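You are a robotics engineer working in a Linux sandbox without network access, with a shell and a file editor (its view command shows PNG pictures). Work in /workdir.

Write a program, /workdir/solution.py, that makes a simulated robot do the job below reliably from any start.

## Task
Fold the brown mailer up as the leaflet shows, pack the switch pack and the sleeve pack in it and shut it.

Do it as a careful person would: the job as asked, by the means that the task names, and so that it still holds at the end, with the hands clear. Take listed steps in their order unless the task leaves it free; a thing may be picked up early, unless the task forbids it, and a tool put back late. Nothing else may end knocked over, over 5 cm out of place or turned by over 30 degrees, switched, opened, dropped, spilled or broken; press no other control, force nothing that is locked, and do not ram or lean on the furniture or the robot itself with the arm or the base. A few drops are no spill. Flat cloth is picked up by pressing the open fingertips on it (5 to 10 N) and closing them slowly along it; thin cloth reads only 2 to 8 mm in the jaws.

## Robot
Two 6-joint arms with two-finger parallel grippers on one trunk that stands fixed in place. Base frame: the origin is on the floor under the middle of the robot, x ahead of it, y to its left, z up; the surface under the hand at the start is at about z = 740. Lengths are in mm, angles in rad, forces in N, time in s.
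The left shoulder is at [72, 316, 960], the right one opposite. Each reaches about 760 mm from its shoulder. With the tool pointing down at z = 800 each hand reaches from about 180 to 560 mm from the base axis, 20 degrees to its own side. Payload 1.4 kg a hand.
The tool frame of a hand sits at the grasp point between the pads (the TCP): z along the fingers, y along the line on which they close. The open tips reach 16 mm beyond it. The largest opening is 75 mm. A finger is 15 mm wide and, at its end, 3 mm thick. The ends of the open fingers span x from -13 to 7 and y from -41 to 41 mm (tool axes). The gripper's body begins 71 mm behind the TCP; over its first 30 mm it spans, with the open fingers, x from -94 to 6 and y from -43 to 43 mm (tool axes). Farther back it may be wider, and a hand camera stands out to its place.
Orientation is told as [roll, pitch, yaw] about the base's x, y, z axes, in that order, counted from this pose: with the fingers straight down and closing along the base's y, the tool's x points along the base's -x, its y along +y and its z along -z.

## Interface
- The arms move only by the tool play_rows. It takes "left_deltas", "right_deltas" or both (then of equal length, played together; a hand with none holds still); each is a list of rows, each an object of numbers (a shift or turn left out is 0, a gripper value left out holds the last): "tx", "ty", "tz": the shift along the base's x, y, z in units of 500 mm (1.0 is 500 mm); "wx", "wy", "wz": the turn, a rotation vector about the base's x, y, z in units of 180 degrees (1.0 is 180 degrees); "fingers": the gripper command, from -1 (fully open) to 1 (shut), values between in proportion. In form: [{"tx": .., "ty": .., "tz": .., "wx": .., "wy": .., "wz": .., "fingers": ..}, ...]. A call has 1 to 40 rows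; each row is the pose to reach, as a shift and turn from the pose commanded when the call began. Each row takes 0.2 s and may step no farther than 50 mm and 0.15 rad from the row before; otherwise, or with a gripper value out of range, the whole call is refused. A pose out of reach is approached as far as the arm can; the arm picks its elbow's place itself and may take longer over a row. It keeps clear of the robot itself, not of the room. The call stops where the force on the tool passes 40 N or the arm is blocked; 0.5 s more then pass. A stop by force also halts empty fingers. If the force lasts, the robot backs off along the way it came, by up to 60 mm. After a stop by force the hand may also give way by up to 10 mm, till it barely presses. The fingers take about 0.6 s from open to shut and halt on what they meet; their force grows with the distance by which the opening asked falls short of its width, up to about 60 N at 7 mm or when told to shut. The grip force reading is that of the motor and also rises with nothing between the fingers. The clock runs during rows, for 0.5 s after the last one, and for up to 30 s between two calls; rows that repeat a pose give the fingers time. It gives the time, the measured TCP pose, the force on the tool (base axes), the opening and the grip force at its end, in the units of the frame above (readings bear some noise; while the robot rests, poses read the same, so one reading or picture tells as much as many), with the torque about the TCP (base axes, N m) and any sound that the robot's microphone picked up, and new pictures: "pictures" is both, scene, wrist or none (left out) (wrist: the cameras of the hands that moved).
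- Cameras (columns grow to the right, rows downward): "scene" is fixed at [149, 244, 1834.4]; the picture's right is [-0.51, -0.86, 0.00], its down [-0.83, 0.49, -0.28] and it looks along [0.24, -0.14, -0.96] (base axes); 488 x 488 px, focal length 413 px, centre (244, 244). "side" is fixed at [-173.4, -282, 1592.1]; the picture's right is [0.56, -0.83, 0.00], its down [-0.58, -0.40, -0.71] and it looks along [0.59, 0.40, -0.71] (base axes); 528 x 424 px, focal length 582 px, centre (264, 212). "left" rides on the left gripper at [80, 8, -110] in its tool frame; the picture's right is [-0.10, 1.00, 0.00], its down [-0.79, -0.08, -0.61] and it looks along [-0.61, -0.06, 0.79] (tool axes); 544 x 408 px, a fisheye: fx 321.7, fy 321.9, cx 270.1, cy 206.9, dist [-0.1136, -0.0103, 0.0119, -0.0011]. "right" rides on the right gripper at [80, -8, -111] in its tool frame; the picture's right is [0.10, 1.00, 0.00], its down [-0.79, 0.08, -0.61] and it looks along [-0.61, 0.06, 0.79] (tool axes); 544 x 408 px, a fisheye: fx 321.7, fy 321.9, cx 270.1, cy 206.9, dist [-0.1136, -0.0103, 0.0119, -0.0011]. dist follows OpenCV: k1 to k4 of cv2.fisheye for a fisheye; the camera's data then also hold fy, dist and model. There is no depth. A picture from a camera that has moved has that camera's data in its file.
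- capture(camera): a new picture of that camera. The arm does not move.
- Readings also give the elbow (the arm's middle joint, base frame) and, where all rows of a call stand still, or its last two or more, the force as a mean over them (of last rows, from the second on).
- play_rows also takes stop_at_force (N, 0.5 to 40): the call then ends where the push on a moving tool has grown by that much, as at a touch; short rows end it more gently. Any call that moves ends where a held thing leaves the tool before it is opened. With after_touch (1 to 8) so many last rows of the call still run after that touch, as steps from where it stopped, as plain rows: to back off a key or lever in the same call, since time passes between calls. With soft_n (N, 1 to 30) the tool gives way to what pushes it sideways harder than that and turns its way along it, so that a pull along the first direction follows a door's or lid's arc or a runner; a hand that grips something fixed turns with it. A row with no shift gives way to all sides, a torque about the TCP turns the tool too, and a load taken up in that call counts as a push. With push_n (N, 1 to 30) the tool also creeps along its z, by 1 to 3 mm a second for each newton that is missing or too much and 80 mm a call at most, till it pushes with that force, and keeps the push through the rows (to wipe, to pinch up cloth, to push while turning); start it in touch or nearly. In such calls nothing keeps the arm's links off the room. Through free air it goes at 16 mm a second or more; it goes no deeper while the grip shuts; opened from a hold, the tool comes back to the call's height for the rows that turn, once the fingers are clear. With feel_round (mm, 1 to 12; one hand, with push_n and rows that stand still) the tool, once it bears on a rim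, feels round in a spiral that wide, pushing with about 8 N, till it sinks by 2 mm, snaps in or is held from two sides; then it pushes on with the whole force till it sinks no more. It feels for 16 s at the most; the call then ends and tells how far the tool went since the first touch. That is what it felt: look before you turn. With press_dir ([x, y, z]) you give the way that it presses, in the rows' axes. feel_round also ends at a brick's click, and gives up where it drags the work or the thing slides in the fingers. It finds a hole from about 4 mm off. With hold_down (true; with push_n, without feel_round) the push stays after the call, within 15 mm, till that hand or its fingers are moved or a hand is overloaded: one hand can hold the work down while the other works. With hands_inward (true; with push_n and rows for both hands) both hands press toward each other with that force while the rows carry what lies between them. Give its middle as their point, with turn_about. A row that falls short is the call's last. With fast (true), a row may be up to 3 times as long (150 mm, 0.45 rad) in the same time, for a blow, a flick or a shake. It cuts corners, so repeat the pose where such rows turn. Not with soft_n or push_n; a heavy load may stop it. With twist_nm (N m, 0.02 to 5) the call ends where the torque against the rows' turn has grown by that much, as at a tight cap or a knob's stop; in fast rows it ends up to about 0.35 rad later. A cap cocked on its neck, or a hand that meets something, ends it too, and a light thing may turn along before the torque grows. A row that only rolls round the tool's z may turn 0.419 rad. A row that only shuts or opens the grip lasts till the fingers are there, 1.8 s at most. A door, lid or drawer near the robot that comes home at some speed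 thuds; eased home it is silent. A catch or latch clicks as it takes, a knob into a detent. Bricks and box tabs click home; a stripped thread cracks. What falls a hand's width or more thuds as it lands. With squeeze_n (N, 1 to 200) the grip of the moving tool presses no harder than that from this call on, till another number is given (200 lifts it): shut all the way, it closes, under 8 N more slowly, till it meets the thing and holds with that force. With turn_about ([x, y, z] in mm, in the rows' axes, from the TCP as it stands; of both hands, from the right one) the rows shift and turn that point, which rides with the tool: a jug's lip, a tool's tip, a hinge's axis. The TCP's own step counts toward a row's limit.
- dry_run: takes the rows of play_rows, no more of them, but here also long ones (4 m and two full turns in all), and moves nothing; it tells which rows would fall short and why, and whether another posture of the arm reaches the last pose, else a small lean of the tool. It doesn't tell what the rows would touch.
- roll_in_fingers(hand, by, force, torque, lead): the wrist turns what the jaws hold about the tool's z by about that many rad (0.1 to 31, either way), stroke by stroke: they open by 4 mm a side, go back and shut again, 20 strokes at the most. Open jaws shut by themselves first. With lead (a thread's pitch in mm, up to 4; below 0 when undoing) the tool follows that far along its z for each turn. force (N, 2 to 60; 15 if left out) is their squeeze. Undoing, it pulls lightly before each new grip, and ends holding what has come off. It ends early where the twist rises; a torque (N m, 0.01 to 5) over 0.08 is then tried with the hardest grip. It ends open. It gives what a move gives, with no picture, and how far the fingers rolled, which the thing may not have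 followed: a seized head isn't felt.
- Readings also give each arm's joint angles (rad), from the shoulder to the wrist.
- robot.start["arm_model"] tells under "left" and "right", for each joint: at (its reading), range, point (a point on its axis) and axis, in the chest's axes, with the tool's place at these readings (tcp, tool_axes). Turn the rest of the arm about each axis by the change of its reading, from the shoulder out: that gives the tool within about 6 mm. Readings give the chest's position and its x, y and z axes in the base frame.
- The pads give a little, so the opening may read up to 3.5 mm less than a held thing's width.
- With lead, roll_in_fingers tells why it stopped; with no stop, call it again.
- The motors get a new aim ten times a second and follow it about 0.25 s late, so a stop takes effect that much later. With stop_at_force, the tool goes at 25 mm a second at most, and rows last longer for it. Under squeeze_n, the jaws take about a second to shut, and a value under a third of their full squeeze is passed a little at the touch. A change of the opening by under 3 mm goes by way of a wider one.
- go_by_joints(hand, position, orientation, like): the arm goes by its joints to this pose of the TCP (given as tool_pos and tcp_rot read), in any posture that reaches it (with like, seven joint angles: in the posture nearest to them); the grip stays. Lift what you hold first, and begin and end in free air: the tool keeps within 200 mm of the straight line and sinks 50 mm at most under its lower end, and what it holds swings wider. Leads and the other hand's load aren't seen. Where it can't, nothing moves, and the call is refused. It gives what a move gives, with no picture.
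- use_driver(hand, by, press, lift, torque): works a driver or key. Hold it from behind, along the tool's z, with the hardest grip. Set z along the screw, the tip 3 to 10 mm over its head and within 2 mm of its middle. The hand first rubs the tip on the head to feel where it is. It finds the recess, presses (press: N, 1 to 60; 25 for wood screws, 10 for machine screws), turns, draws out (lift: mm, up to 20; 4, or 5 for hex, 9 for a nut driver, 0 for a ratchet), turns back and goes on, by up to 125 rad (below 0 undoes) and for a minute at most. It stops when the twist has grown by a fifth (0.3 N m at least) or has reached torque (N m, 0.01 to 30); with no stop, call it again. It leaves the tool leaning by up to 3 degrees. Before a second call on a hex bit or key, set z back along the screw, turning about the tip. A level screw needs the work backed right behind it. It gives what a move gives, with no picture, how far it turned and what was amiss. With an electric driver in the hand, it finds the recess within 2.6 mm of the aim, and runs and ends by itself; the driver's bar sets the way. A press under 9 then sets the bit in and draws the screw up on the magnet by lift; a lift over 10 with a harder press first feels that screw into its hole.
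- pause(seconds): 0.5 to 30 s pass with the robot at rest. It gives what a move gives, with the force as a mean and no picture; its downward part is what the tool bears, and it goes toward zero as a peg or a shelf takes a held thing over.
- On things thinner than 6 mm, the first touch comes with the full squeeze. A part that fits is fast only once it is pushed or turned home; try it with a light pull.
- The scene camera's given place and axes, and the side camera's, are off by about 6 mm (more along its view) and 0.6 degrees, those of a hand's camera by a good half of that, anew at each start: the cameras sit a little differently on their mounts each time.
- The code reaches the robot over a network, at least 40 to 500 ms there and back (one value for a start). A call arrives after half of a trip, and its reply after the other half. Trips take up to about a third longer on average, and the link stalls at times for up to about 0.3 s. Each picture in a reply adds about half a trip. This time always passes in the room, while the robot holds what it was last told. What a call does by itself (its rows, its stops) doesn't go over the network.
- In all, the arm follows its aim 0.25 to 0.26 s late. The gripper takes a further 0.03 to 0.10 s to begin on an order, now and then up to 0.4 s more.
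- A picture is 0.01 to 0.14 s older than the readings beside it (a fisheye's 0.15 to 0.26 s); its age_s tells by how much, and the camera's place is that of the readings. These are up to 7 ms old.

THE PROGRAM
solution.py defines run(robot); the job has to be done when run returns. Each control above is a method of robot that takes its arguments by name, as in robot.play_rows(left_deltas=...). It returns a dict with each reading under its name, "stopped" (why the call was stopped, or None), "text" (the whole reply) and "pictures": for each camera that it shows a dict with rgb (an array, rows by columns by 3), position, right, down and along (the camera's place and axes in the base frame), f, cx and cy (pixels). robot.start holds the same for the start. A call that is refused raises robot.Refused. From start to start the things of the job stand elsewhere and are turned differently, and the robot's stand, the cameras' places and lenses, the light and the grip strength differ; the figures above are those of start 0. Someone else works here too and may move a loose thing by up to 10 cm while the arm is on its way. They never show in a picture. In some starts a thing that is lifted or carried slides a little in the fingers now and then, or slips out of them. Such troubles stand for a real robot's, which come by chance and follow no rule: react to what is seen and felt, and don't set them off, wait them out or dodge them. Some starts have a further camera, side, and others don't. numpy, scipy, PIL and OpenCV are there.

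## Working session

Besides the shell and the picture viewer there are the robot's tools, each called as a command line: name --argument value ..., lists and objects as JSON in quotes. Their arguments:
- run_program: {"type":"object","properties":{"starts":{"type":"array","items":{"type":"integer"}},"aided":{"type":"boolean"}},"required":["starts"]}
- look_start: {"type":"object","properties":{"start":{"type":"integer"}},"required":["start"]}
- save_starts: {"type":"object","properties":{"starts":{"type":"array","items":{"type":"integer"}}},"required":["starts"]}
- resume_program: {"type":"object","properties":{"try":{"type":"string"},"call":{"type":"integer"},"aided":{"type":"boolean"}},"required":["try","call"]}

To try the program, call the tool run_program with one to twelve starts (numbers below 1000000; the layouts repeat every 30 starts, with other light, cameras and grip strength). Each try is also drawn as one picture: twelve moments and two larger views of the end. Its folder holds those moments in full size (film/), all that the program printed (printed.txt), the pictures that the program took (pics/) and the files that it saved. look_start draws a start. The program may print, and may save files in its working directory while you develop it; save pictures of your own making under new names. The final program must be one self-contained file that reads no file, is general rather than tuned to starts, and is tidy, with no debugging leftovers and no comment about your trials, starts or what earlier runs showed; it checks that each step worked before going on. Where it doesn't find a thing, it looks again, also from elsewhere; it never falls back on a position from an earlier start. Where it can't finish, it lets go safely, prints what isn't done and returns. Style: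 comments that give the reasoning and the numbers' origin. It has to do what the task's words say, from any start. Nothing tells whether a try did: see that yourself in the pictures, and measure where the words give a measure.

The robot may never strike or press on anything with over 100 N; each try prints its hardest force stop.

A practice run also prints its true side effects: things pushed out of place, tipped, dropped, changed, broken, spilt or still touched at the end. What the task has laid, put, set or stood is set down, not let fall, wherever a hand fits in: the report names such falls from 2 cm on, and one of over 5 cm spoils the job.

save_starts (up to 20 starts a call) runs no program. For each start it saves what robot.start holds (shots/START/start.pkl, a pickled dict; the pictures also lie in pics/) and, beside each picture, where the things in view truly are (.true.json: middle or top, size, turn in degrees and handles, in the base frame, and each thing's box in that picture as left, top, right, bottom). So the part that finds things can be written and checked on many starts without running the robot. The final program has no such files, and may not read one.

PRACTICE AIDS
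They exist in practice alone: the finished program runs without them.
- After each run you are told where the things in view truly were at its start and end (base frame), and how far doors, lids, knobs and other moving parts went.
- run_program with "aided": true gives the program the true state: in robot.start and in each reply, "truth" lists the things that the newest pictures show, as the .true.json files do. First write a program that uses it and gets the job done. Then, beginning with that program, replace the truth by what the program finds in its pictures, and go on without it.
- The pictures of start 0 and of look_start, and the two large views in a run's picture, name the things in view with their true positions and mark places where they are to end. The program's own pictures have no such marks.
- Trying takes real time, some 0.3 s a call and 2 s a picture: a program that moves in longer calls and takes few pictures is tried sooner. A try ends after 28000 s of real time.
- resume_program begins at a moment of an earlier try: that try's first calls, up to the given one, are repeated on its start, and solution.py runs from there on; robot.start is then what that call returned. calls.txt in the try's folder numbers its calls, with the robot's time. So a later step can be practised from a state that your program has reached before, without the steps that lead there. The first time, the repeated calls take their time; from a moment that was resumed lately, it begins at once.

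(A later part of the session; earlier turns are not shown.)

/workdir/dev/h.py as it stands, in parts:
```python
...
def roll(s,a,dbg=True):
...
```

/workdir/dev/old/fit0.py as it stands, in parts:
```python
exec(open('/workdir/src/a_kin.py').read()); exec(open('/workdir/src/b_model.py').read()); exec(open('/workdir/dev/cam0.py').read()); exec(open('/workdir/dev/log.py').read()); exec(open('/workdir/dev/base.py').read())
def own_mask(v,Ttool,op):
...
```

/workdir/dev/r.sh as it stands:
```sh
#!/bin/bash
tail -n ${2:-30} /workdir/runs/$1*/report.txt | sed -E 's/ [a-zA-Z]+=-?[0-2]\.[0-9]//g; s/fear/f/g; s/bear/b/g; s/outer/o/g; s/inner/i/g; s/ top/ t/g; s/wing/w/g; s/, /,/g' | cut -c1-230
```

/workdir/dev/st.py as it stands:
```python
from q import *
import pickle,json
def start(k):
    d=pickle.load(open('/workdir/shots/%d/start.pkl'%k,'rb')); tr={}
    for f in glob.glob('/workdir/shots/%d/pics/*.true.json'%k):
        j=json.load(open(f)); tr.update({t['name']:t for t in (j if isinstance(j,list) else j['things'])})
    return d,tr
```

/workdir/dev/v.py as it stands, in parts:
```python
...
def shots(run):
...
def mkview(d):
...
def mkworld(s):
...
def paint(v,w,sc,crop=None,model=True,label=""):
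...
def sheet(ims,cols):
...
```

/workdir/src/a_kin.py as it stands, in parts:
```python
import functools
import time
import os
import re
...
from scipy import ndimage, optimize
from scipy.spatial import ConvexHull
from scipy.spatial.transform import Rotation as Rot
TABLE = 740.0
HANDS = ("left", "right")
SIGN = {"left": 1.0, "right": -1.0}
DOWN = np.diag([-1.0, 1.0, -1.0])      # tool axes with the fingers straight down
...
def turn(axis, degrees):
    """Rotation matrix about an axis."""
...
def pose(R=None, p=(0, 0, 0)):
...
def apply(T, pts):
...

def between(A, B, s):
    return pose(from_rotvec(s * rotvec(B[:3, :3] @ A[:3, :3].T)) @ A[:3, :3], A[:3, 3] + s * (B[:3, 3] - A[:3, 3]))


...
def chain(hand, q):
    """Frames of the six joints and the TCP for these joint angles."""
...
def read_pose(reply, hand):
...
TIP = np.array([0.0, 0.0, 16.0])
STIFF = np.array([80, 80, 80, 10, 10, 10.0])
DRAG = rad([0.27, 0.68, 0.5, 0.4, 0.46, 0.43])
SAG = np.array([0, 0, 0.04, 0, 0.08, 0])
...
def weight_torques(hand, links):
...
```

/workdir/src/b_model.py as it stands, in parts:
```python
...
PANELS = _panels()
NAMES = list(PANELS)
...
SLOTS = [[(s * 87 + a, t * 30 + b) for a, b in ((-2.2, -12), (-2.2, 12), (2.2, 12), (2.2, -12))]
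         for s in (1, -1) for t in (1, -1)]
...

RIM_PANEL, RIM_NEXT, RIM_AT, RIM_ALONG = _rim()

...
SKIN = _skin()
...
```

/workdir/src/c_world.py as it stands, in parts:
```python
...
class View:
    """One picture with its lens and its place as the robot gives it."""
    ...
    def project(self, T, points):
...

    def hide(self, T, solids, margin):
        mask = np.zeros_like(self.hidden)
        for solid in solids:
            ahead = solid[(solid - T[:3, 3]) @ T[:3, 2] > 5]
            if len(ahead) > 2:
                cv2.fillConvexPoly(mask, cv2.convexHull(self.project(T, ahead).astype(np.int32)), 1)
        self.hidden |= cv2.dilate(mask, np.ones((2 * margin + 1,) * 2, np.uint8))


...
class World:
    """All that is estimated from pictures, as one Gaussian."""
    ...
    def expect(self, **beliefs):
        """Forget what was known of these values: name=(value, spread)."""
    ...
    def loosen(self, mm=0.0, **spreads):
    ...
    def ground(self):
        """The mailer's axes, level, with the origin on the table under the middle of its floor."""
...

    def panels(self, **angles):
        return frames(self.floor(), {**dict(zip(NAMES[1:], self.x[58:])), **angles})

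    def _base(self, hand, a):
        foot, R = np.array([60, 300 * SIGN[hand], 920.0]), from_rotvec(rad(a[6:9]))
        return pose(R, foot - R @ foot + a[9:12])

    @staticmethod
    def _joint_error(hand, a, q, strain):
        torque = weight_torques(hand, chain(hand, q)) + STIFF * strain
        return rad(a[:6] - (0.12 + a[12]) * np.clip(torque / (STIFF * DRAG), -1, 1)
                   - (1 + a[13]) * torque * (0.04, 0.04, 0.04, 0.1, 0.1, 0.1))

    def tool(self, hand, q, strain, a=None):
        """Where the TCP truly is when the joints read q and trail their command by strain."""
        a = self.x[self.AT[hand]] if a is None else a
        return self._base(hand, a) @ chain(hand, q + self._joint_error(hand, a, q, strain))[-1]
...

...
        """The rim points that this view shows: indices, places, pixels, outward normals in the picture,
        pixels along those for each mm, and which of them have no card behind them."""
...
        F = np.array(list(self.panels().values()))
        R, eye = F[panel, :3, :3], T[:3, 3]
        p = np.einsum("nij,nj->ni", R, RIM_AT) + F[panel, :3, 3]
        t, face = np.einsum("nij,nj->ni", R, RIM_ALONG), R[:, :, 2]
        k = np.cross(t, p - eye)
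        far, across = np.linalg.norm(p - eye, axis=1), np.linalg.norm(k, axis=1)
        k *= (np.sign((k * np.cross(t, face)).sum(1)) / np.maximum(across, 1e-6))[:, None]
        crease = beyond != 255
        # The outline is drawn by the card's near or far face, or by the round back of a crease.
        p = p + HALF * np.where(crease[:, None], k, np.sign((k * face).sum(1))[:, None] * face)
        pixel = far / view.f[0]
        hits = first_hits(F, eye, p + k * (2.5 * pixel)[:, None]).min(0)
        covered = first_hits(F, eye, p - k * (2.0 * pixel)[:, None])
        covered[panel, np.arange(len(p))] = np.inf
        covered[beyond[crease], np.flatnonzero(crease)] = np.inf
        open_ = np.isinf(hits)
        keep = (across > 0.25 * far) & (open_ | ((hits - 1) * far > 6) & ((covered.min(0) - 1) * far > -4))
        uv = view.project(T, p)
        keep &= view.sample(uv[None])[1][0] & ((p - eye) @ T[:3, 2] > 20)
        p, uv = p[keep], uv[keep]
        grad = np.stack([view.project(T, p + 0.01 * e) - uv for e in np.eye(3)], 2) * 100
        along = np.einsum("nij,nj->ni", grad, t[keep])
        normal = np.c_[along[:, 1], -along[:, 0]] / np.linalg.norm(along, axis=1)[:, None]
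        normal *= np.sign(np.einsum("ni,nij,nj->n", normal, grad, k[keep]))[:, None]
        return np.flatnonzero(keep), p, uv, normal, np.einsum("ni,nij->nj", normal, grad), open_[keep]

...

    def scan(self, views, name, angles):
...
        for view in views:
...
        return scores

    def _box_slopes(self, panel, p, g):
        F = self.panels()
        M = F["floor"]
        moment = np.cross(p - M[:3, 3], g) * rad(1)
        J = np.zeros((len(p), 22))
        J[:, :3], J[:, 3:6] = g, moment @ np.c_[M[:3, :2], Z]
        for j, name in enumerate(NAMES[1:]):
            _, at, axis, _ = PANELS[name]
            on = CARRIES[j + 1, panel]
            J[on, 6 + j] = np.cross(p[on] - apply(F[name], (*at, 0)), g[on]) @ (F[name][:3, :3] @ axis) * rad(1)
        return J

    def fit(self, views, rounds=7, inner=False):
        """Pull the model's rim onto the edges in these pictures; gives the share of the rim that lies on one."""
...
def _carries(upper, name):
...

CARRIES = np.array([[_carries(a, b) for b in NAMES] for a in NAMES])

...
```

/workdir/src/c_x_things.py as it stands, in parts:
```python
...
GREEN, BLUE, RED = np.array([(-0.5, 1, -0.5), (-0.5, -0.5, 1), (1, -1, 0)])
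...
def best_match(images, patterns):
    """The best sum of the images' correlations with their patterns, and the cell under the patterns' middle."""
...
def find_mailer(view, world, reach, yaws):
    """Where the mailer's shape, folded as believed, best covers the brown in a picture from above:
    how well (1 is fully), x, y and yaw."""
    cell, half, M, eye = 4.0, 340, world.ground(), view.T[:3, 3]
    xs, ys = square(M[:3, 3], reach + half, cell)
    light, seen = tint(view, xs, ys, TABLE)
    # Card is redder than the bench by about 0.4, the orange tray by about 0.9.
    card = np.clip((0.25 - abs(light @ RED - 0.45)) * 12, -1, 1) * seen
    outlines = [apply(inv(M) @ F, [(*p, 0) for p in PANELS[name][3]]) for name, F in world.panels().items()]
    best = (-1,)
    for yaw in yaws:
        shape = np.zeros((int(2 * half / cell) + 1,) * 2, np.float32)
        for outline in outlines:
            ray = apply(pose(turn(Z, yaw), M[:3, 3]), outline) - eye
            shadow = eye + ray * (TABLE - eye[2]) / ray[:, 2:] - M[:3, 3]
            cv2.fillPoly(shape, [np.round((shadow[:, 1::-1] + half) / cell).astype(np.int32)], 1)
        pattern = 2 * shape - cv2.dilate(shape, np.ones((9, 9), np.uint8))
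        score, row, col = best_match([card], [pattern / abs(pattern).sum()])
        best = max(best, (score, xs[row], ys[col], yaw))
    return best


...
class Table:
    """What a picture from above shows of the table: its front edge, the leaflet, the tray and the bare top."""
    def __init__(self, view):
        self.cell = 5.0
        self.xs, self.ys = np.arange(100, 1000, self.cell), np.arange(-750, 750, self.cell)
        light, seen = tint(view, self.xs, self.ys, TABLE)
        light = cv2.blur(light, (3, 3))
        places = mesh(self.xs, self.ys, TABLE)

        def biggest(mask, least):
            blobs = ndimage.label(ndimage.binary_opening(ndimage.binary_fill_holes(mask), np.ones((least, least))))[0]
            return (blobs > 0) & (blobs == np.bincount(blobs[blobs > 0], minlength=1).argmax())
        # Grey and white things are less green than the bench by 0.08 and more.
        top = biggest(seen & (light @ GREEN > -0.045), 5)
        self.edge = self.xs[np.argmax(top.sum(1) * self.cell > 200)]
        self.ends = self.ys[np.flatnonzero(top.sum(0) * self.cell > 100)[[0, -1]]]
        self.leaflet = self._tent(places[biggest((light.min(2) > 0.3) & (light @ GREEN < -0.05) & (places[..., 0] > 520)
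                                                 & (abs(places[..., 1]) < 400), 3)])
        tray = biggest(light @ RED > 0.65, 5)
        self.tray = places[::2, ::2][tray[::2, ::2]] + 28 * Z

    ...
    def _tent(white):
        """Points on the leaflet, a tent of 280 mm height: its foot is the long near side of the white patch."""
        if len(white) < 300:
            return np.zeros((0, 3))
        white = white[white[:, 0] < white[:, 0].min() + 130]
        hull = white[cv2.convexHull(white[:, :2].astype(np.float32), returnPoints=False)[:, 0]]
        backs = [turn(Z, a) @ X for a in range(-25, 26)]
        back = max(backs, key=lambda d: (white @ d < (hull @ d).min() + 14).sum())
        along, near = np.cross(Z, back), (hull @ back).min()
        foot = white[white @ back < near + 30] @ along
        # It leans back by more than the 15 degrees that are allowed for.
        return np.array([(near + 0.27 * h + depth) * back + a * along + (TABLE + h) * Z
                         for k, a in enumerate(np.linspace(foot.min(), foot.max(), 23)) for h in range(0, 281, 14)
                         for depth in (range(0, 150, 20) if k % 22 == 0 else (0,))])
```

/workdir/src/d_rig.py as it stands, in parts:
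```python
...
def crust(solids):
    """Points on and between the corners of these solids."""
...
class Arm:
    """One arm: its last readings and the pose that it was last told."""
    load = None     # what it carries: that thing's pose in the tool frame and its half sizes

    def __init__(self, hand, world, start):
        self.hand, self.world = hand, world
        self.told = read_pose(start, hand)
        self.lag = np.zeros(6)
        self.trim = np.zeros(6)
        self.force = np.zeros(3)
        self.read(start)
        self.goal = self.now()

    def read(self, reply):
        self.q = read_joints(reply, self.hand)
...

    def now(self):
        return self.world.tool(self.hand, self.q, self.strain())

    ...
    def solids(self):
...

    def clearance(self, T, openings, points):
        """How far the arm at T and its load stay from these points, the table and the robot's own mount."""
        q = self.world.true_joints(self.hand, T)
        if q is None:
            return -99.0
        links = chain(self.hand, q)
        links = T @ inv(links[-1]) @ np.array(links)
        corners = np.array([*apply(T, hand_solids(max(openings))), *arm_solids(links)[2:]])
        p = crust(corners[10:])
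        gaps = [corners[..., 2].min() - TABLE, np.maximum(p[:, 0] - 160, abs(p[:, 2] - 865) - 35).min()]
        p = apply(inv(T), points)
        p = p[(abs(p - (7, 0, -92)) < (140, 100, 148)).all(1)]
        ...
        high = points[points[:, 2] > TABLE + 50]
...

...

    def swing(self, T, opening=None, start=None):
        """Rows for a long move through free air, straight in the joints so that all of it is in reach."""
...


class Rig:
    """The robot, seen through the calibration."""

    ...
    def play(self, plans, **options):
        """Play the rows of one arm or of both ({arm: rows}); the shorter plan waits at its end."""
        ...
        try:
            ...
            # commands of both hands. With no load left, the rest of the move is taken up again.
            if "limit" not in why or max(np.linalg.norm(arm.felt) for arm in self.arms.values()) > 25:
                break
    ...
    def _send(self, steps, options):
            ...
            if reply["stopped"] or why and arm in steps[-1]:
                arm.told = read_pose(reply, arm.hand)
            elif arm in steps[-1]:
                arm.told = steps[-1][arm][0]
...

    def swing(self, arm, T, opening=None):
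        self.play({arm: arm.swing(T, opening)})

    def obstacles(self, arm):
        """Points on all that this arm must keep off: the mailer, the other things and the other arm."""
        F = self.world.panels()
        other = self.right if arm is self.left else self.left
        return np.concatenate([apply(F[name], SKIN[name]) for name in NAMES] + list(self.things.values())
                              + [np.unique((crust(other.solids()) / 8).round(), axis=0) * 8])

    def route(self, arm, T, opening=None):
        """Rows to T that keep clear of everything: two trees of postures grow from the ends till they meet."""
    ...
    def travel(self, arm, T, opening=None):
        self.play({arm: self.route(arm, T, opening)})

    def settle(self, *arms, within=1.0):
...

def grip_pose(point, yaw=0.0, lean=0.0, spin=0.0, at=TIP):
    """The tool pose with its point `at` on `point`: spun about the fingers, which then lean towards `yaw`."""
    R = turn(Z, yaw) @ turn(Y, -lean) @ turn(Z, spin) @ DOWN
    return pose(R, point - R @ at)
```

View /workdir/dev/a.png

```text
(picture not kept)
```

```bash
cd /workdir; python3 - <<'E'
import re
s=open('src/c_world.py').read()
a=s.index('    def scan(self'); b=s.index('    def _box_slopes')
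s=s[:a]+'''    def shadow(self, view, names, **angles):
        """The pixels that these panels cover."""
        mask, F = np.zeros_like(view.hidden), self.panels(**angles)
        for name in names:
            cv2.fillPoly(mask, [(8 * view.project(view.T, apply(F[name], OUTLINES[name]))).astype(np.int32)], 1, shift=3)
        return mask > 0

    def scan(self, views, name, angles):
        """For each of these angles of one crease: the area (mm2) of brown that the panels beyond it
        account for, less the area that they should cover and that isn't brown."""
        moving, scores = [n for n in NAMES if _carries(name, n)], np.zeros(len(angles))
        for view in views:
            red = np.log((view.soft[..., 0] + 8) / (view.soft[..., 1] + 8))
            rest, seen = self.shadow(view, set(NAMES) - set(moving)), view.hidden == 0
            if (rest & seen).sum() > 100:
                # Card is redder than grey by about 0.3, so half way is 0.15.
                card = np.clip((red - np.median(red[rest & seen]) + 0.15) / 0.07, -1, 1) * (seen & ~rest)
                middle = apply(self.panels()[name], OUTLINES[name].mean(0))
                pixel = np.linalg.norm(middle - view.T[:3, 3]) / view.f[0]
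                scores += [card[self.shadow(view, moving, **{name: a})].sum() * pixel ** 2 for a in angles]
        return scores

'''+s[b:]
s=s.replace('''    def rim_in(self, view, which=None, **angles):''','''    def rim_in(self, view):''').replace('''        which = np.arange(len(RIM_AT)) if which is None else which
        panel, beyond, T = RIM_PANEL[which], RIM_NEXT[which], view.T
        F = np.array(list(self.panels(**angles).values()))''','''        panel, beyond, T = RIM_PANEL, RIM_NEXT, view.T
        F = np.array(list(self.panels().values()))''').replace('RIM_AT[which]','RIM_AT').replace('RIM_ALONG[which]','RIM_ALONG').replace('return which[keep], p','return np.flatnonzero(keep), p')
open('src/c_world.py','w').write(s)
s=open('src/b_model.py').read()
s=s.replace('''SLOTS = ''','''OUTLINES = {name: np.concatenate([np.linspace((*a, 0), (*b, 0), 5)[1:] for a, b in zip(p[3], np.roll(p[3], -1, 0))])
            for name, p in PANELS.items()}
SLOTS = ''',1)
open('src/b_model.py','w').write(s)
E
cd dev; python3 - <<'E'
from v import *
import time
for run in ("052","053","054","060","063","066"):
    tr={}
    for s in shots(run):
        tr.update(s['truth'])
        if s['tag']!='look': continue
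        w=mkworld(s); vs=[mkview(d) for d in s['views'] if d['name'] in HANDS][-2:]
        out=[]; t0=time.time()
        for n in ("front","back","fearL","fearR","bearL","bearR","topL","topR","wingL","wingR","tuck","lid"):
            if n[:3] in("fea","bea","top") and w["outer"+n[-1]]>45: continue
            A=np.arange(-30,131,3.); sc=w.scan(vs,n,A); b=A[(sc-abs(A-w[n])*1.5).argmax()]; t=tr.get(n,w[n]); cur,bs=w.scan(vs,n,[w[n],b])
            if abs(b-t)>7 or abs(w[n]-t)>7: out.append("%s t%d w%d s%d(%d)"%(n,t,w[n],b,bs-cur))
        print(run,s['n'],"; ".join(out))
print(time.time()-t0)
E
```

```text
052 50 
052 57 
052 61 
052 72 topL t0 w0 s9(453)
052 94 bearR t1 w0 s-6(89); wingL t-16 w0 s-15(704)
052 102 back t83 w82 s75(1242); bearR t-8 w0 s3(11); wingL t-16 w0 s-21(823); lid t-1 w0 s-30(1073)
052 106 back t83 w80 s63(342); bearR t-8 w0 s-6(72); wingL t-16 w0 s-18(465); wingR t0 w0 s48(150); lid t-1 w0 s-27(685)
052 113 back t83 w78 s72(327); bearR t-8 w0 s-6(71); wingL t-16 w0 s-15(604); wingR t0 w0 s60(183); lid t-1 w0 s-24(373)
053 102 bearR t-8 w-9 s3(39); wingL t-16 w-20 s-30(23); lid t0 w0 s-9(241)
053 106 back t79 w79 s63(3); wingR t0 w0 s51(148); lid t0 w0 s-27(487)
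053 113 wingR t0 w0 s51(194)
053 128 tuck t0 w0 s15(139)
053 134 fearL t1 w0 s54(190); tuck t0 w0 s18(154)
053 148 front t144 w88 s87(88); fearR t-4 w15 s-27(172); wingL t-16 w-16 s-30(266); wingR t0 w0 s30(204)
053 161 front t95 w88 s81(23); fearL t6 w80 s12(622); fearR t-4 w15 s15(0); wingL t-16 w-16 s-27(69); wingR t0 w0 s63(248)
054 157 
054 162 wingR t0 w0 s12(216)
054 176 fearL t4 w79 s6(1020); wingR t0 w0 s33(216); tuck t0 w0 s30(166)
054 192 front t77 w85 s87(0); fearL t4 w79 s72(23); fearR t92 w80 s81(3)
054 200 fearL t4 w79 s72(32); fearR t92 w82 s84(1)
060 241 
060 244 
060 253 fearL t92 w80 s81(0)
060 261 fearL t92 w80 s81(0)
060 286 
063 296 
063 319 
063 343 wingR t-1 w0 s6(54)
063 356 front t86 w86 s75(62); tuck t60 w62 s3(1512)
063 367 wingR t-1 w0 s36(256); tuck t60 w62 s24(411)
063 381 
063 385 
066 460 
0.29801106452941895
```

```bash
cd /workdir; for r in 057 058 059 064; do echo "== $r"; sed -n '/^def run(robot)/,$p' runs/${r}_start26/solution.py | tail -n +3 | cut -c1-420; done; grep -h "def ear_pose" -A2 runs/05[6789]_start26/solution.py | grep return | cut -c60-200; grep -h "left the tool" runs/06*/printed.txt | head -2; bash dev/r.sh 058 8 | cut -c1-200;  bash dev/r.sh 059 4 | cut -c1-200
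```

```text
== 057
    s.move(L,dict(force=(0,0,0)),dict(open=30,rows=3),front_pose(s,L,89,60),speed=60); w.expect(bearL=(81,2))
    ear_hold(s,L); brief(s,"held",L,"front","back","M",cams=["side","left","right"]); s.check("held2")
    roll(s,R)
== 058
    if tag=="held2":
        w.expect(x=(423.5,2),y=(0,2),yaw=(-82,1),front=(88,1),bearL=(74,3)); relook(s,1); roll(s,R)
    latch(s,R)
== 059
    if tag=="held2":
        w.expect(x=(423.5,2),y=(0,2),yaw=(-82,1),front=(88,1),bearL=(74,3)); relook(s,1); roll(s,R)
    latch(s,R)
== 064
    if tag=="wings":
        seat(s,L,x=-25); watch(s,L); relook(s,1); s.check("seated")
    shut(s,L)
,**{n:90})[n])@at(s,33,g*90,28,0,42,0)@pose(None,-out*Z)
,**{n:90})[n])@at(s,33,g*90,28,0,42,0)@pose(None,-out*Z)
,**{n:90})[n])@at(s,33,g*90,28,0,42,0)@pose(None,-out*Z)
   # 495 stopped in row 7 (left hand): the held thing left the tool; the commanded pose is now the measured one
<run_path>.Trouble: stopped in row 7 (left hand): the held thing left the tool; the commanded pose is now the measured one
224 t566 downR  | 423.9 -0.1 -82.1 front=87 back=90 fR=83 bR=87 tR=23 fL=3 bL=74 wL=-17 || M=(424,6,741,-81,0) bL=72 bR=89 fL=4.3 fR=90 front=88 iR=28 oR=88 tR=98 wL=-16
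CHECKPOINT downR call 225
228 t569 nearR  | 423.9 -0.1 -82.1 front=87 back=90 fR=83 bR=87 tR=23 fL=3 bL=74 wL=-17 || M=(424,6,741,-81,0) bL=72 bR=89 fL=4.3 fR=90 front=88 iR=52 oR=89 tR=98 wL=-16
231 t571 near2R  | 423.9 -0.1 -82.1 front=87 back=90 fR=83 bR=87 tR=23 fL=3 bL=74 wL=-17 || M=(424,7,741,-81,0) bL=72 bR=90 fL=4.3 fR=89 iR=65 oR=89 tR=97 wL=-16
234 t573 pinchR  | 423.9 -0.1 -82.1 front=87 back=90 fR=83 bR=87 tR=23 fL=3 bL=74 wL=-17 || M=(424,7,741,-81,0) bL=72 bR=90 fL=4.3 fR=89 iR=65 oR=89 tR=97 wL=-16
237 t576 pushR  | 423.9 -0.1 -82.1 front=87 back=90 fR=83 bR=87 tR=23 fL=3 bL=74 wL=-17 || M=(424,7,741,-81,0) bL=72 bR=90 fL=4.3 fR=89 front=88 iR=65 oR=89 tR=97 wL=-16
240 t578 hardR  | 423.9 -0.1 -82.1 front=87 back=90 fR=83 bR=87 tR=23 fL=3 bL=74 wL=-17 || M=(424,7,741,-81,0) bL=72 bR=90 fL=4.3 fR=90 front=88 iR=80 oR=90 tR=85 wL=-16
243 t580 letR  | 423.9 -0.1 -82.1 front=87 back=90 fR=83 bR=87 tR=23 fL=3 bL=74 wL=-17 || M=(425,6,742,-80,0) bL=71 bR=89 fL=4.3 fR=89 front=88 iR=71 oR=89 tR=89 wL=-16
236 t574 soft8R  | 423.9 -0.1 -82.1 front=87 back=90 fR=83 bR=87 tR=23 fL=3 bL=74 wL=-17 || M=(424,8,742,-81,0) bL=73 bR=90 fL=4.3 fR=90 front=87 iR=101 oR=90 tR=79 wL=-16
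239 t577 soft4R  | 423.9 -0.1 -82.1 front=87 back=90 fR=83 bR=87 tR=23 fL=3 bL=74 wL=-17 || M=(424,8,742,-81,0) bL=73 bR=90 fL=4.3 fR=90 front=87 iR=101 oR=90 tR=79 wL=-16
242 t579 pushR  | 423.9 -0.1 -82.1 front=87 back=90 fR=83 bR=87 tR=23 fL=3 bL=74 wL=-17 || M=(424,8,741,-81,0) bL=73 bR=90 fL=4.3 fR=90 front=87 iR=100 oR=90 tR=80 wL=-16
245 t581 letR  | 423.9 -0.1 -82.1 front=87 back=90 fR=83 bR=87 tR=23 fL=3 bL=74 wL=-17 || M=(423,8,741,-81,0) bL=73 bR=90 fL=4.3 fR=90 front=87 iR=99 oR=90 tR=81 wL=-16
```

```bash
cd /workdir; for r in 055 056 057 062; do echo "== $r"; sed -n '/^def run(robot)/,$p' runs/${r}_start26/solution.py | tail -n +2 | cut -c1-330; bash dev/r.sh $r 7 | cut -c1-20,90-210; done
```

```text
== 055
    s,tag=begin(robot,Setup)
    L,R=s.left,s.right; w=s.world; a=L; g=1; ear="fearL"
    def P(e,u=126,off=5): return tipat(s,apply(w.panels(**{ear:e})[ear],(-g*u,-82,-off)),-55,32,60)
    for k in range(2):
        s.travel(a,P(-7,127,26),0)
        for e in (-7,5,15,25,40):
            s.move(a,P(e),speed=40); brief(s,"e%d_%d"%(k,e),a,ear,"front","outerL"); print()
        s.move(a,P(-7,127,26))
        if k==0:
            s.travel(a,at(s,0,163,30,-60,20,10),0); s.move(a,at(s,0,163,3,-60,20,10),dict(force=(0,0,-6)),dict(force=(0,0,-6)),at(s,0,163,30,-60,20,10),speed=40)
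172 t388 e0_25  | 402,9,742,-89,0) bL=5 bR=-8 fL=13 fR=-4.4 front=96
174 t390 e0_40  | 402,9,742,-89,0) bL=5 bR=-8 fL=18 fR=-4.4 front=100
180 t407 e1_-7  | 403,9,742,-89,0) bL=5 bR=-8 fL=5 fR=-4.4 front=88
182 t408 e1_5  | 403,9,742,-89,0) bL=5 bR=-8 fL=10 fR=-4.4 front=90
184 t409 e1_15  | 403,9,742,-89,0) bL=5 bR=-8 fL=12 fR=-4.4 front=93
186 t410 e1_25  | 403,9,742,-89,0) bL=5 bR=-8 fL=15 fR=-4.4 front=95
188 t411 e1_40  | 403,9,742,-89,0) bL=5 bR=-8 fL=18 fR=-4.4 front=99
== 056
    s,tag=begin(robot,Setup); L,R=s.left,s.right; w=s.world
    w.expect(front=(78,1),fearL=(4,2))
    off(s,L,80); front_hold(s,L,89); brief(s,"held",L,"front","M"); s.check("held")
    roll(s,R)
216 t544 r45R  | 410M=(407,8,742,-90,0) back=72 bL=81 bR=89 fL=4.4 fR=92 front=90 iR=11 oR=24 tR=36
220 t547 r95R  | 410M=(407,8,741,-90,0) back=72 bL=81 bR=89 fL=4.3 fR=92 front=90 iR=13 oR=73 tR=41
224 t550 overR  | 41 M=(407,8,741,-90,0) back=72 bL=81 bR=100 fL=4.3 fR=92 front=90 iR=32 oR=90 tR=62
228 t552 downR  | 41 M=(407,8,741,-90,0) back=72 bL=81 bR=89 fL=4.3 fR=92 front=90 iR=84 oR=88 tR=46
232 t555 nearR  | 41 M=(408,8,741,-90,0) back=73 bL=81 bR=89 fL=4.3 fR=92 front=90 iR=114 oR=90 tR=36
236 t557 pinchR  | 4| M=(408,8,741,-90,0) back=74 bL=81 bR=89 fL=4.3 fR=92 front=90 iR=116 oR=90 tR=37
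240 t559 letR  | 410M=(408,8,741,-90,0) back=74 bL=81 bR=89 fL=4.3 fR=92 front=90 iR=109 oR=89 tR=35
== 057
    s,tag=begin(robot,Setup); L,R=s.left,s.right; w=s.world
    s.move(L,dict(force=(0,0,0)),dict(open=30,rows=3),front_pose(s,L,89,60),speed=60); w.expect(bearL=(81,2))
    ear_hold(s,L); brief(s,"held",L,"front","back","M",cams=["side","left","right"]); s.check("held2")
    roll(s,R)
224 t560 r45R  | 410M=(423,6,745,-82,3) back=92 bL=73 bR=89 fL=4.3 fR=92 front=88 iR=11 oR=25 tR=36 wL=-16
228 t564 r95R  | 410M=(427,5,742,-79,0) back=90 bL=70 bR=89 fL=4.3 fR=92 iR=11 oR=81 tR=37 wL=-16
232 t566 overR  | 41 M=(427,5,741,-79,0) back=90 bL=70 bR=90 fL=4.3 fR=92 front=88 iR=17 oR=90 tR=76 wL=-16
236 t569 downR  | 41 M=(428,6,741,-79,0) back=90 bL=70 bR=90 fL=4.3 fR=91 front=88 iR=32 oR=90 tR=99 wL=-16
240 t571 nearR  | 41 M=(428,12,741,-80,0) back=90 bL=72 bR=94 fL=4.3 fR=93 front=86 iR=78 oR=90 tR=85 wL=-16
244 t574 pinchR  | 4| M=(428,17,742,-81,0) back=90 bL=74 bR=90 fL=4.3 fR=90 front=83 iR=110 oR=90 tR=70 wL=-16
248 t576 letR  | 410M=(428,16,741,-81,0) back=90 bL=74 bR=89 fL=4.3 fR=89 front=83 iR=91 oR=89 tR=71 wL=-16
== 062
    s,tag=begin(robot,Setup); L,R=s.left,s.right; w=s.world
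    if tag=="box":
        side_hold(s,L); away(s,R); slide(s,L,400,0,-48); side_off(s,L); away(s,L); watch(s,R); relook(s,1,cams=("right","scene"))
        pack(s,R,(404,-323),-107,54); away(s,R); s.check("p1"); tag="p1"
    if tag=="p1":
        side_hold(s,R); slide(s,R,400,0,48); side_off(s,R); away(s,R); watch(s,L); relook(s,1,cams=("left","scene"))
        pack(s,L,(565,371),3,46); away(s,L); side_hold(s,R); slide(s,R,408,-15,-12,12); watch(s,L); w.loosen(0,lid=2); relook(s,1); s.check("p2"); tag="p2"
    if tag=="p2":
        tuck(s,L); slide(s,R,395,0,0); wing(s,L); side_hold(s,L); side_off(s,R); wing(s,R); side_off(s,L); watch(s,L); relook(s,1); s.check("wings")
296 t692 look 0.75 |89 bL=89 wL=-17 oL=90 tL=82 iL=98 || M=(400,10,741,-137,0) back=89 fR=90 front=86 iL=102 iR=100 oR=90 tL=78 tR=79 wL=-16
```

```bash
cd /workdir/dev; python3 - <<'E'
from v import *
ims=[]
for run,n,name in (("052",66,"bearL"),("052",70,"bearL"),("052",111,"fearR"),("054",198,"topR"),("060",259,"topL")):
    s=[s for s in shots(run) if s['n']==n][0]; vs=[mkview(d) for d in s['views']]; w=mkworld(s); w[name]=0
    A=np.arange(0,61,5.); print(run,n,s['truth'][name],w.scan(vs,name,A).round().astype(int))
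    for m,sp in ((5,6),(22,6),(40,8),(25,15)):
        w=mkworld(s); w.loosen(1); w.expect(**{name:(m,sp)}); sh=w.fit(vs,rounds=10); k=name if 'ear' in name else 'inner'+name[-1]
        print("   ",m,sp,"-> %.1f %.2f"%(w[name],sh),w.support[k],int(w.scan(vs,name,[w[name]])[0]),end=";")
    print(); ims.append(paint(vs[0],w,0.62))
sheet(ims,3)
E
```

```text
052 66 10.5 [2285 2318 2352 2347 2284 2169 2046 1909 1757 1609 1436 1224 1051]
    5 6 -> 10.3 0.95 (25, 25) 2221;    22 6 -> 11.5 0.95 (25, 25) 2205;    40 8 -> 12.7 0.95 (25, 25) 2193;    25 15 -> 10.6 0.95 (25, 25) 2217;
052 70 42.5 [1445 1429 1467 1531 1616 1718 1851 1997 1954 1795 1622 1434 1258]
    5 6 -> 5.2 0.82 (1, 24) 1217;    22 6 -> 22.4 0.82 (2, 26) 1317;    40 8 -> 43.0 0.94 (25, 25) 1541;    25 15 -> 43.0 0.94 (25, 25) 1540;
052 111 37.9 [1345 1383 1419 1478 1552 1649 1751 1860 1751 1571 1391 1187  988]
    5 6 -> 5.1 0.78 (1, 20) 1293;    22 6 -> 22.4 0.79 (2, 18) 1380;    40 8 -> 38.0 0.86 (17, 17) 1517;    25 15 -> 38.0 0.86 (17, 17) 1518;
054 198 21.0 [5254 5302 5339 5432 5588 5786 5614 5252 4816 4385 3897 3340 2660]
    5 6 -> 1.5 0.37 (12, 44) 5510;    22 6 -> 24.2 0.63 (41, 42) 5798;    40 8 -> 25.0 0.62 (40, 41) 5760;    25 15 -> 24.4 0.63 (41, 42) 5797;
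060 259 8.2 [5908 5938 5931 5842 5704 5466 5196 4840 4472 4020 3509 2934 2325]
    5 6 -> 7.4 0.86 (39, 42) 6045;    22 6 -> 8.1 0.85 (38, 41) 6049;    40 8 -> 8.4 0.85 (38, 41) 6045;    25 15 -> 7.5 0.85 (38, 41) 6051;
```

View /workdir/dev/a.png

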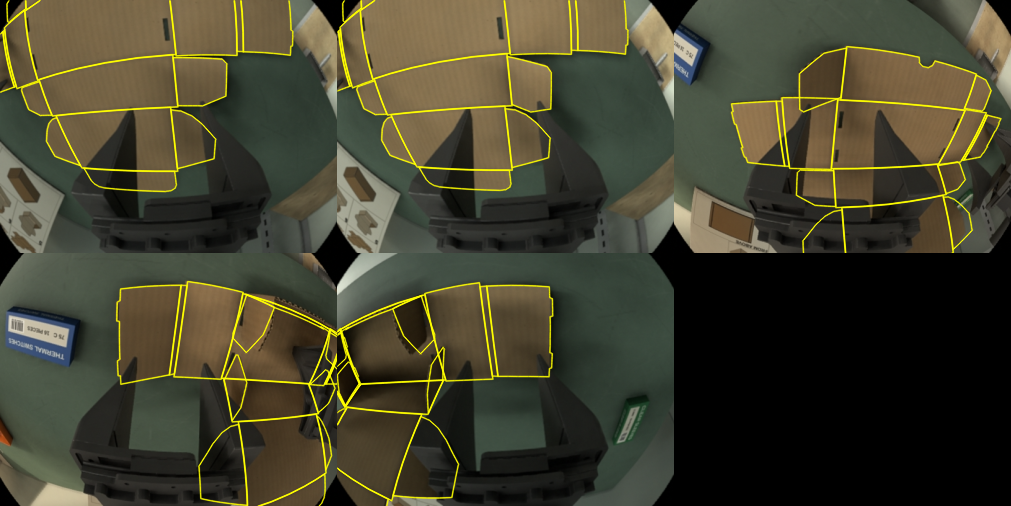

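```bash
cd /workdir; python3 - <<'E'
def sub(f,*pairs):
    s=open(f).read()
    for a,b in zip(pairs[::2],pairs[1::2]):
        assert s.count(a)==1,(f,a,s.count(a)); s=s.replace(a,b)
    open(f,'w').write(s)
sub('src/a_kin.py','import time\n','','import functools\n','import functools\nimport itertools\n','import ConvexHull','import ConvexHull, cKDTree',
'''def between(''','''def shifted(T, by):
    return pose(None, by) @ T


def wrap(degrees):
    return (degrees + 180) % 360 - 180


def between(''')
sub('src/d_rig.py',
'''    load = None     # what it carries: that thing's pose in the tool frame and its half sizes
''','''    load = None     # what it carries: that thing's pose in the tool frame and its half sizes
    task = None     # what it does in touch with something, if anything
    way_out = None  # how it lets go of that: an opening and a shift in the tool's axes
    doubt = 0.5     # how far a new estimate of the commanded pose is to replace the old one
''',
'''    def now(self):''','''    def resync(self):
        """Rows are steps from a commanded pose that no reply tells, and a stop changes it. But a free arm
        trails it only by the friction of its joints, which shows where it is."""
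        strain = DRAG * self.lag + SAG * weight_torques(self.hand, chain(self.hand, self.q)) / STIFF
        self.told = between(self.told, chain(self.hand, self.q + strain)[-1], self.doubt)
        self.doubt = max(0.25, self.doubt / (1 + self.doubt))

    def now(self):''',
'def clearance(self, T, openings, points):','def clearance(self, T, openings, points, table=TABLE):',
'corners[..., 2].min() - TABLE','corners[..., 2].min() - table',
'''            if "limit" not in why or max''','''            # So it is when a flap that was only pushed along gets away from the fingers.
            harmless = "limit" in why or "left the tool" in why and all(arm.load is None for arm in plans)
            if not harmless or max''',
'''                arm.told = read_pose(reply, arm.hand)
''','''                arm.told, arm.doubt = read_pose(reply, arm.hand), 0.9
''',
'''    def swing(self, arm, T, opening=None):
        self.play({arm: arm.swing(T, opening)})

''','''    def other(self, arm):
        return self.right if arm is self.left else self.left

    def card(self, **angles):
        """Points all over the mailer, folded as it is but for these creases."""
        return np.concatenate([apply(F, SKIN[name]) for name, F in self.world.panels(**angles).items()])

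''',
'''        F = self.world.panels()
        other = self.right if arm is self.left else self.left
        return np.concatenate([apply(F[name], SKIN[name]) for name in NAMES] + list(self.things.values())
                              + [np.unique((crust(other.solids()) / 8).round(), axis=0) * 8])
''','''        other = np.unique((crust(self.other(arm).solids()) / 8).round(), axis=0) * 8
        return np.concatenate([self.card(), other, *self.things.values()])
''',
'''        self.play({arm: self.route(arm, T, opening)})
''','''        rows = self.route(arm, T, opening)
        if len(rows) < 3 and opening is not None and abs(opening - arm.opening) > 3:
            rows += rows[-1:] * 2
        elif np.allclose(T, arm.goal, atol=0.1):
            return
        arm.trim = np.zeros(6)
        self.play({arm: rows})
        if len(rows) > 5 and arm.load is None:
            arm.resync()
''',
'''def grip_pose(point, yaw=0.0, lean=0.0, spin=0.0, at=TIP):
    """The tool pose with its point `at` on `point`: spun about the fingers, which then lean towards `yaw`."""
    R = turn(Z, yaw) @ turn(Y, -lean) @ turn(Z, spin) @ DOWN
    return pose(R, point - R @ at)
''','''def aim(yaw=0.0, lean=0.0, spin=0.0):
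    """The tool's axes: spun about the fingers, which then lean so that they point towards `yaw`."""
    return turn(Z, yaw) @ turn(Y, -lean) @ turn(Z, spin) @ DOWN


def hand_at(point, R, at=TIP):
    """The tool pose with these axes that has its point `at` on `point`."""
    return pose(R, np.array(point, float) - R @ at)


def low_corner(R, opening):
    """The point of the fingertips that meets a level surface first."""
    corners = np.array([(x, y * (opening / 2 + 2), 16) for x in (-5, 6) for y in (1, -1)])
    height = corners @ R[2]
    return corners[height < height.min() + 0.3].mean(0)
''',
'self.hand, self.world = hand, world\n','self.hand, self.world = hand, world\n        self.sign, self.tag = SIGN[hand], hand[0].upper()\n')
s=open('src/d_rig.py').read(); a=s.index('    def swing(self, T'); b=s.index('class Rig:'); open('src/d_rig.py','w').write(s[:a].rstrip()+'\n\n\n'+s[b:])
sub('src/c_world.py','''                middle = apply(self.panels()[name]''','''                # Wood in the room is as brown, so brown counts only in front of the table.
                card[(card > 0) & ~view.covered(self.ground()[:3, 3] + ROUND_ABOUT)] = 0
                middle = apply(self.panels()[name]''',
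'''        mask, F = np.zeros_like(view.hidden), self.panels(**angles)
        for name in names:
            cv2.fillPoly(mask, [(8 * view.project(view.T, apply(F[name], OUTLINES[name]))).astype(np.int32)], 1, shift=3)
        return mask > 0
''','''        F = self.panels(**angles)
        return view.covered(*(apply(F[name], OUTLINES[name]) for name in names))
''',
'''    def hide(self''','''    def covered(self, *outlines):
        mask = np.zeros_like(self.hidden)
        for outline in outlines:
            cv2.fillPoly(mask, [(8 * self.project(self.T, outline)).astype(np.int32)], 1, shift=3)
        return mask > 0

    def hide(self''',
'''CARRIES = np''','''ROUND_ABOUT = np.array([turn(Z, a) @ (250, 0, 0) + (110, 0, 0) for a in range(0, 360, 15)])
CARRIES = np''')
sub('src/c_x_things.py','''        pattern = 2 * shape - cv2.dilate(shape, np.ones((9, 9), np.uint8))
        score, row, col = best_match([card], [pattern / abs(pattern).sum()])
''','''        ring = cv2.dilate(shape, np.ones((9, 9), np.uint8)) - shape
        score, row, col = best_match([card, card.clip(0)], [shape / shape.sum(), -ring / shape.sum()])
''',
'''        # Grey and white things are less green than the bench by 0.08 and more.
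        top = biggest(seen & (light @ GREEN > -0.045), 5)
        self.edge = self.xs[np.argmax(top.sum(1) * self.cell > 200)]
        self.ends = self.ys[np.flatnonzero(top.sum(0) * self.cell > 100)[[0, -1]]]
        self.leaflet = self._tent(''','''        # The table stands square to the robot. Its edges are where the count of cells with the top's colour,
        # less those with another, is greatest. Card may overhang, so it counts for neither.
        top = (light @ GREEN > -0.045) & (abs(light @ RED) < 0.12) & (light.mean(2) < 0.4)
        vote = np.where(top, 1, -1) * (seen & (light @ RED < 0.2))
        self.edge = self.xs[vote[self.xs < 550][:, abs(self.ys) < 380].sum(1).cumsum().argmin()]
        count = vote[abs(self.xs - self.edge - 130) < 110].sum(0).cumsum()
        self.ends = self.ys[[count[:len(count) // 2].argmin(), count.argmax()]]
        self.leaflet = self._tent(''',
'''    @staticmethod
    def _tent(white):''','''    def leaflet_gap(self, points):
        """How far these points stay in front of the leaflet."""
        return (self.near + 0.27 * (points[:, 2] - TABLE) - points @ self.back).min()

    def _tent(self, white):''',
'''        if len(white) < 300:
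''','''        self.back, self.near = X, self.edge + 400
        if len(white) < 300:
''',
'''        foot = white[''','''        self.back, self.near = back, near
        foot = white[''')
E
cat > dev/ed.py <<'E'
def sub(f,*pairs):
    f='/workdir/'+f; s=open(f).read()
    for a,b in zip(pairs[::2],pairs[1::2]):
        assert s.count(a)==1,(f,a,s.count(a)); s=s.replace(a,b)
    open(f,'w').write(s)
def cut(f,a,b,new):
    f='/workdir/'+f; s=open(f).read(); i=s.index(a); j=s.index(b,i+1) if b else len(s); open(f,'w').write(s[:i]+new+s[j:])
E
git mv src/e_setup.py dev/old/e_setup.py 2>/dev/null || mv src/e_setup.py dev/old/e_setup.py
cat >> dev/q.py <<'E'
def grip_pose(point,yaw=0.,lean=0.,spin=0.,at=TIP): return hand_at(point,aim(yaw,lean,spin),at)
E
cd dev; python3 - <<'E'
from st import *
for k in range(30):
    d,t=start(k); v=View('scene',d['pictures']['scene']); w=World()
    for h in HANDS: v.hide(v.T,Arm(h,w,d).solids(),3)
    T=Table(v); w['x'],w['y']=430,30; sc,x,y,yaw=find_mailer(v,w,260,np.arange(-180,180,4.)); m=t['brown mailer']
    print("%d: %d %s %.2f %d,%d,%d"%(k,T.edge,T.ends.astype(int),sc,x-m['centre'][0],y-m['centre'][1],yaw-m['yaw']),end=" | " if k%3<2 else "\n")
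E
```

```text
0: 185 [-750  600] 0.93 1,-5,0 | 1: 260 [-750  650] 0.93 -16,-5,0 | 2: 270 [-470  555] 0.66 -8,13,-1
3: 275 [-750  615] 0.82 -3,7,-1 | 4: 220 [-750  300] 0.39 -2,17,0 | 5: 190 [-750  385] 0.89 11,7,1
6: 205 [-750  380] 0.72 -13,3,-2 | 7: 165 [-750  430] 0.75 -15,-13,3 | 8: 285 [-750  460] 0.74 12,2,1
9: 245 [-485  555] 0.53 22,-3,-1 | 10: 215 [-750  505] 0.87 -14,-1,-1 | 11: 215 [-750  570] 0.74 -6,11,-1
12: 180 [-750  650] 0.89 -2,0,-1 | 13: 245 [-260  540] 0.84 23,-24,1 | 14: 235 [-480  450] 0.87 7,-2,0
15: 180 [-750  445] 0.63 4,-8,0 | 16: 285 [-475  560] 0.64 5,3,-2 | 17: 275 [-750  560] 0.74 -3,8,0
18: 270 [-655  480] 0.98 -4,-15,-1 | 19: 280 [-750  445] 0.90 13,-7,-2 | 20: 280 [-745  575] 0.95 2,12,-1
21: 315 [-750  515] 0.90 -12,5,0 | 22: 215 [-750  430] 0.47 -8,5,1 | 23: 280 [-750  565] 0.94 2,4,1
24: 285 [-750  605] 0.90 12,2,2 | 25: 230 [-455  540] 0.92 9,3,1 | 26: 280 [-590  495] 0.69 2,-9,0
27: 270 [-750  390] 0.73 -6,-2,-2 | 28: 235 [-750  620] 0.96 9,5,0 | 29: 235 [-490  435] 0.71 8,-3,-1
```

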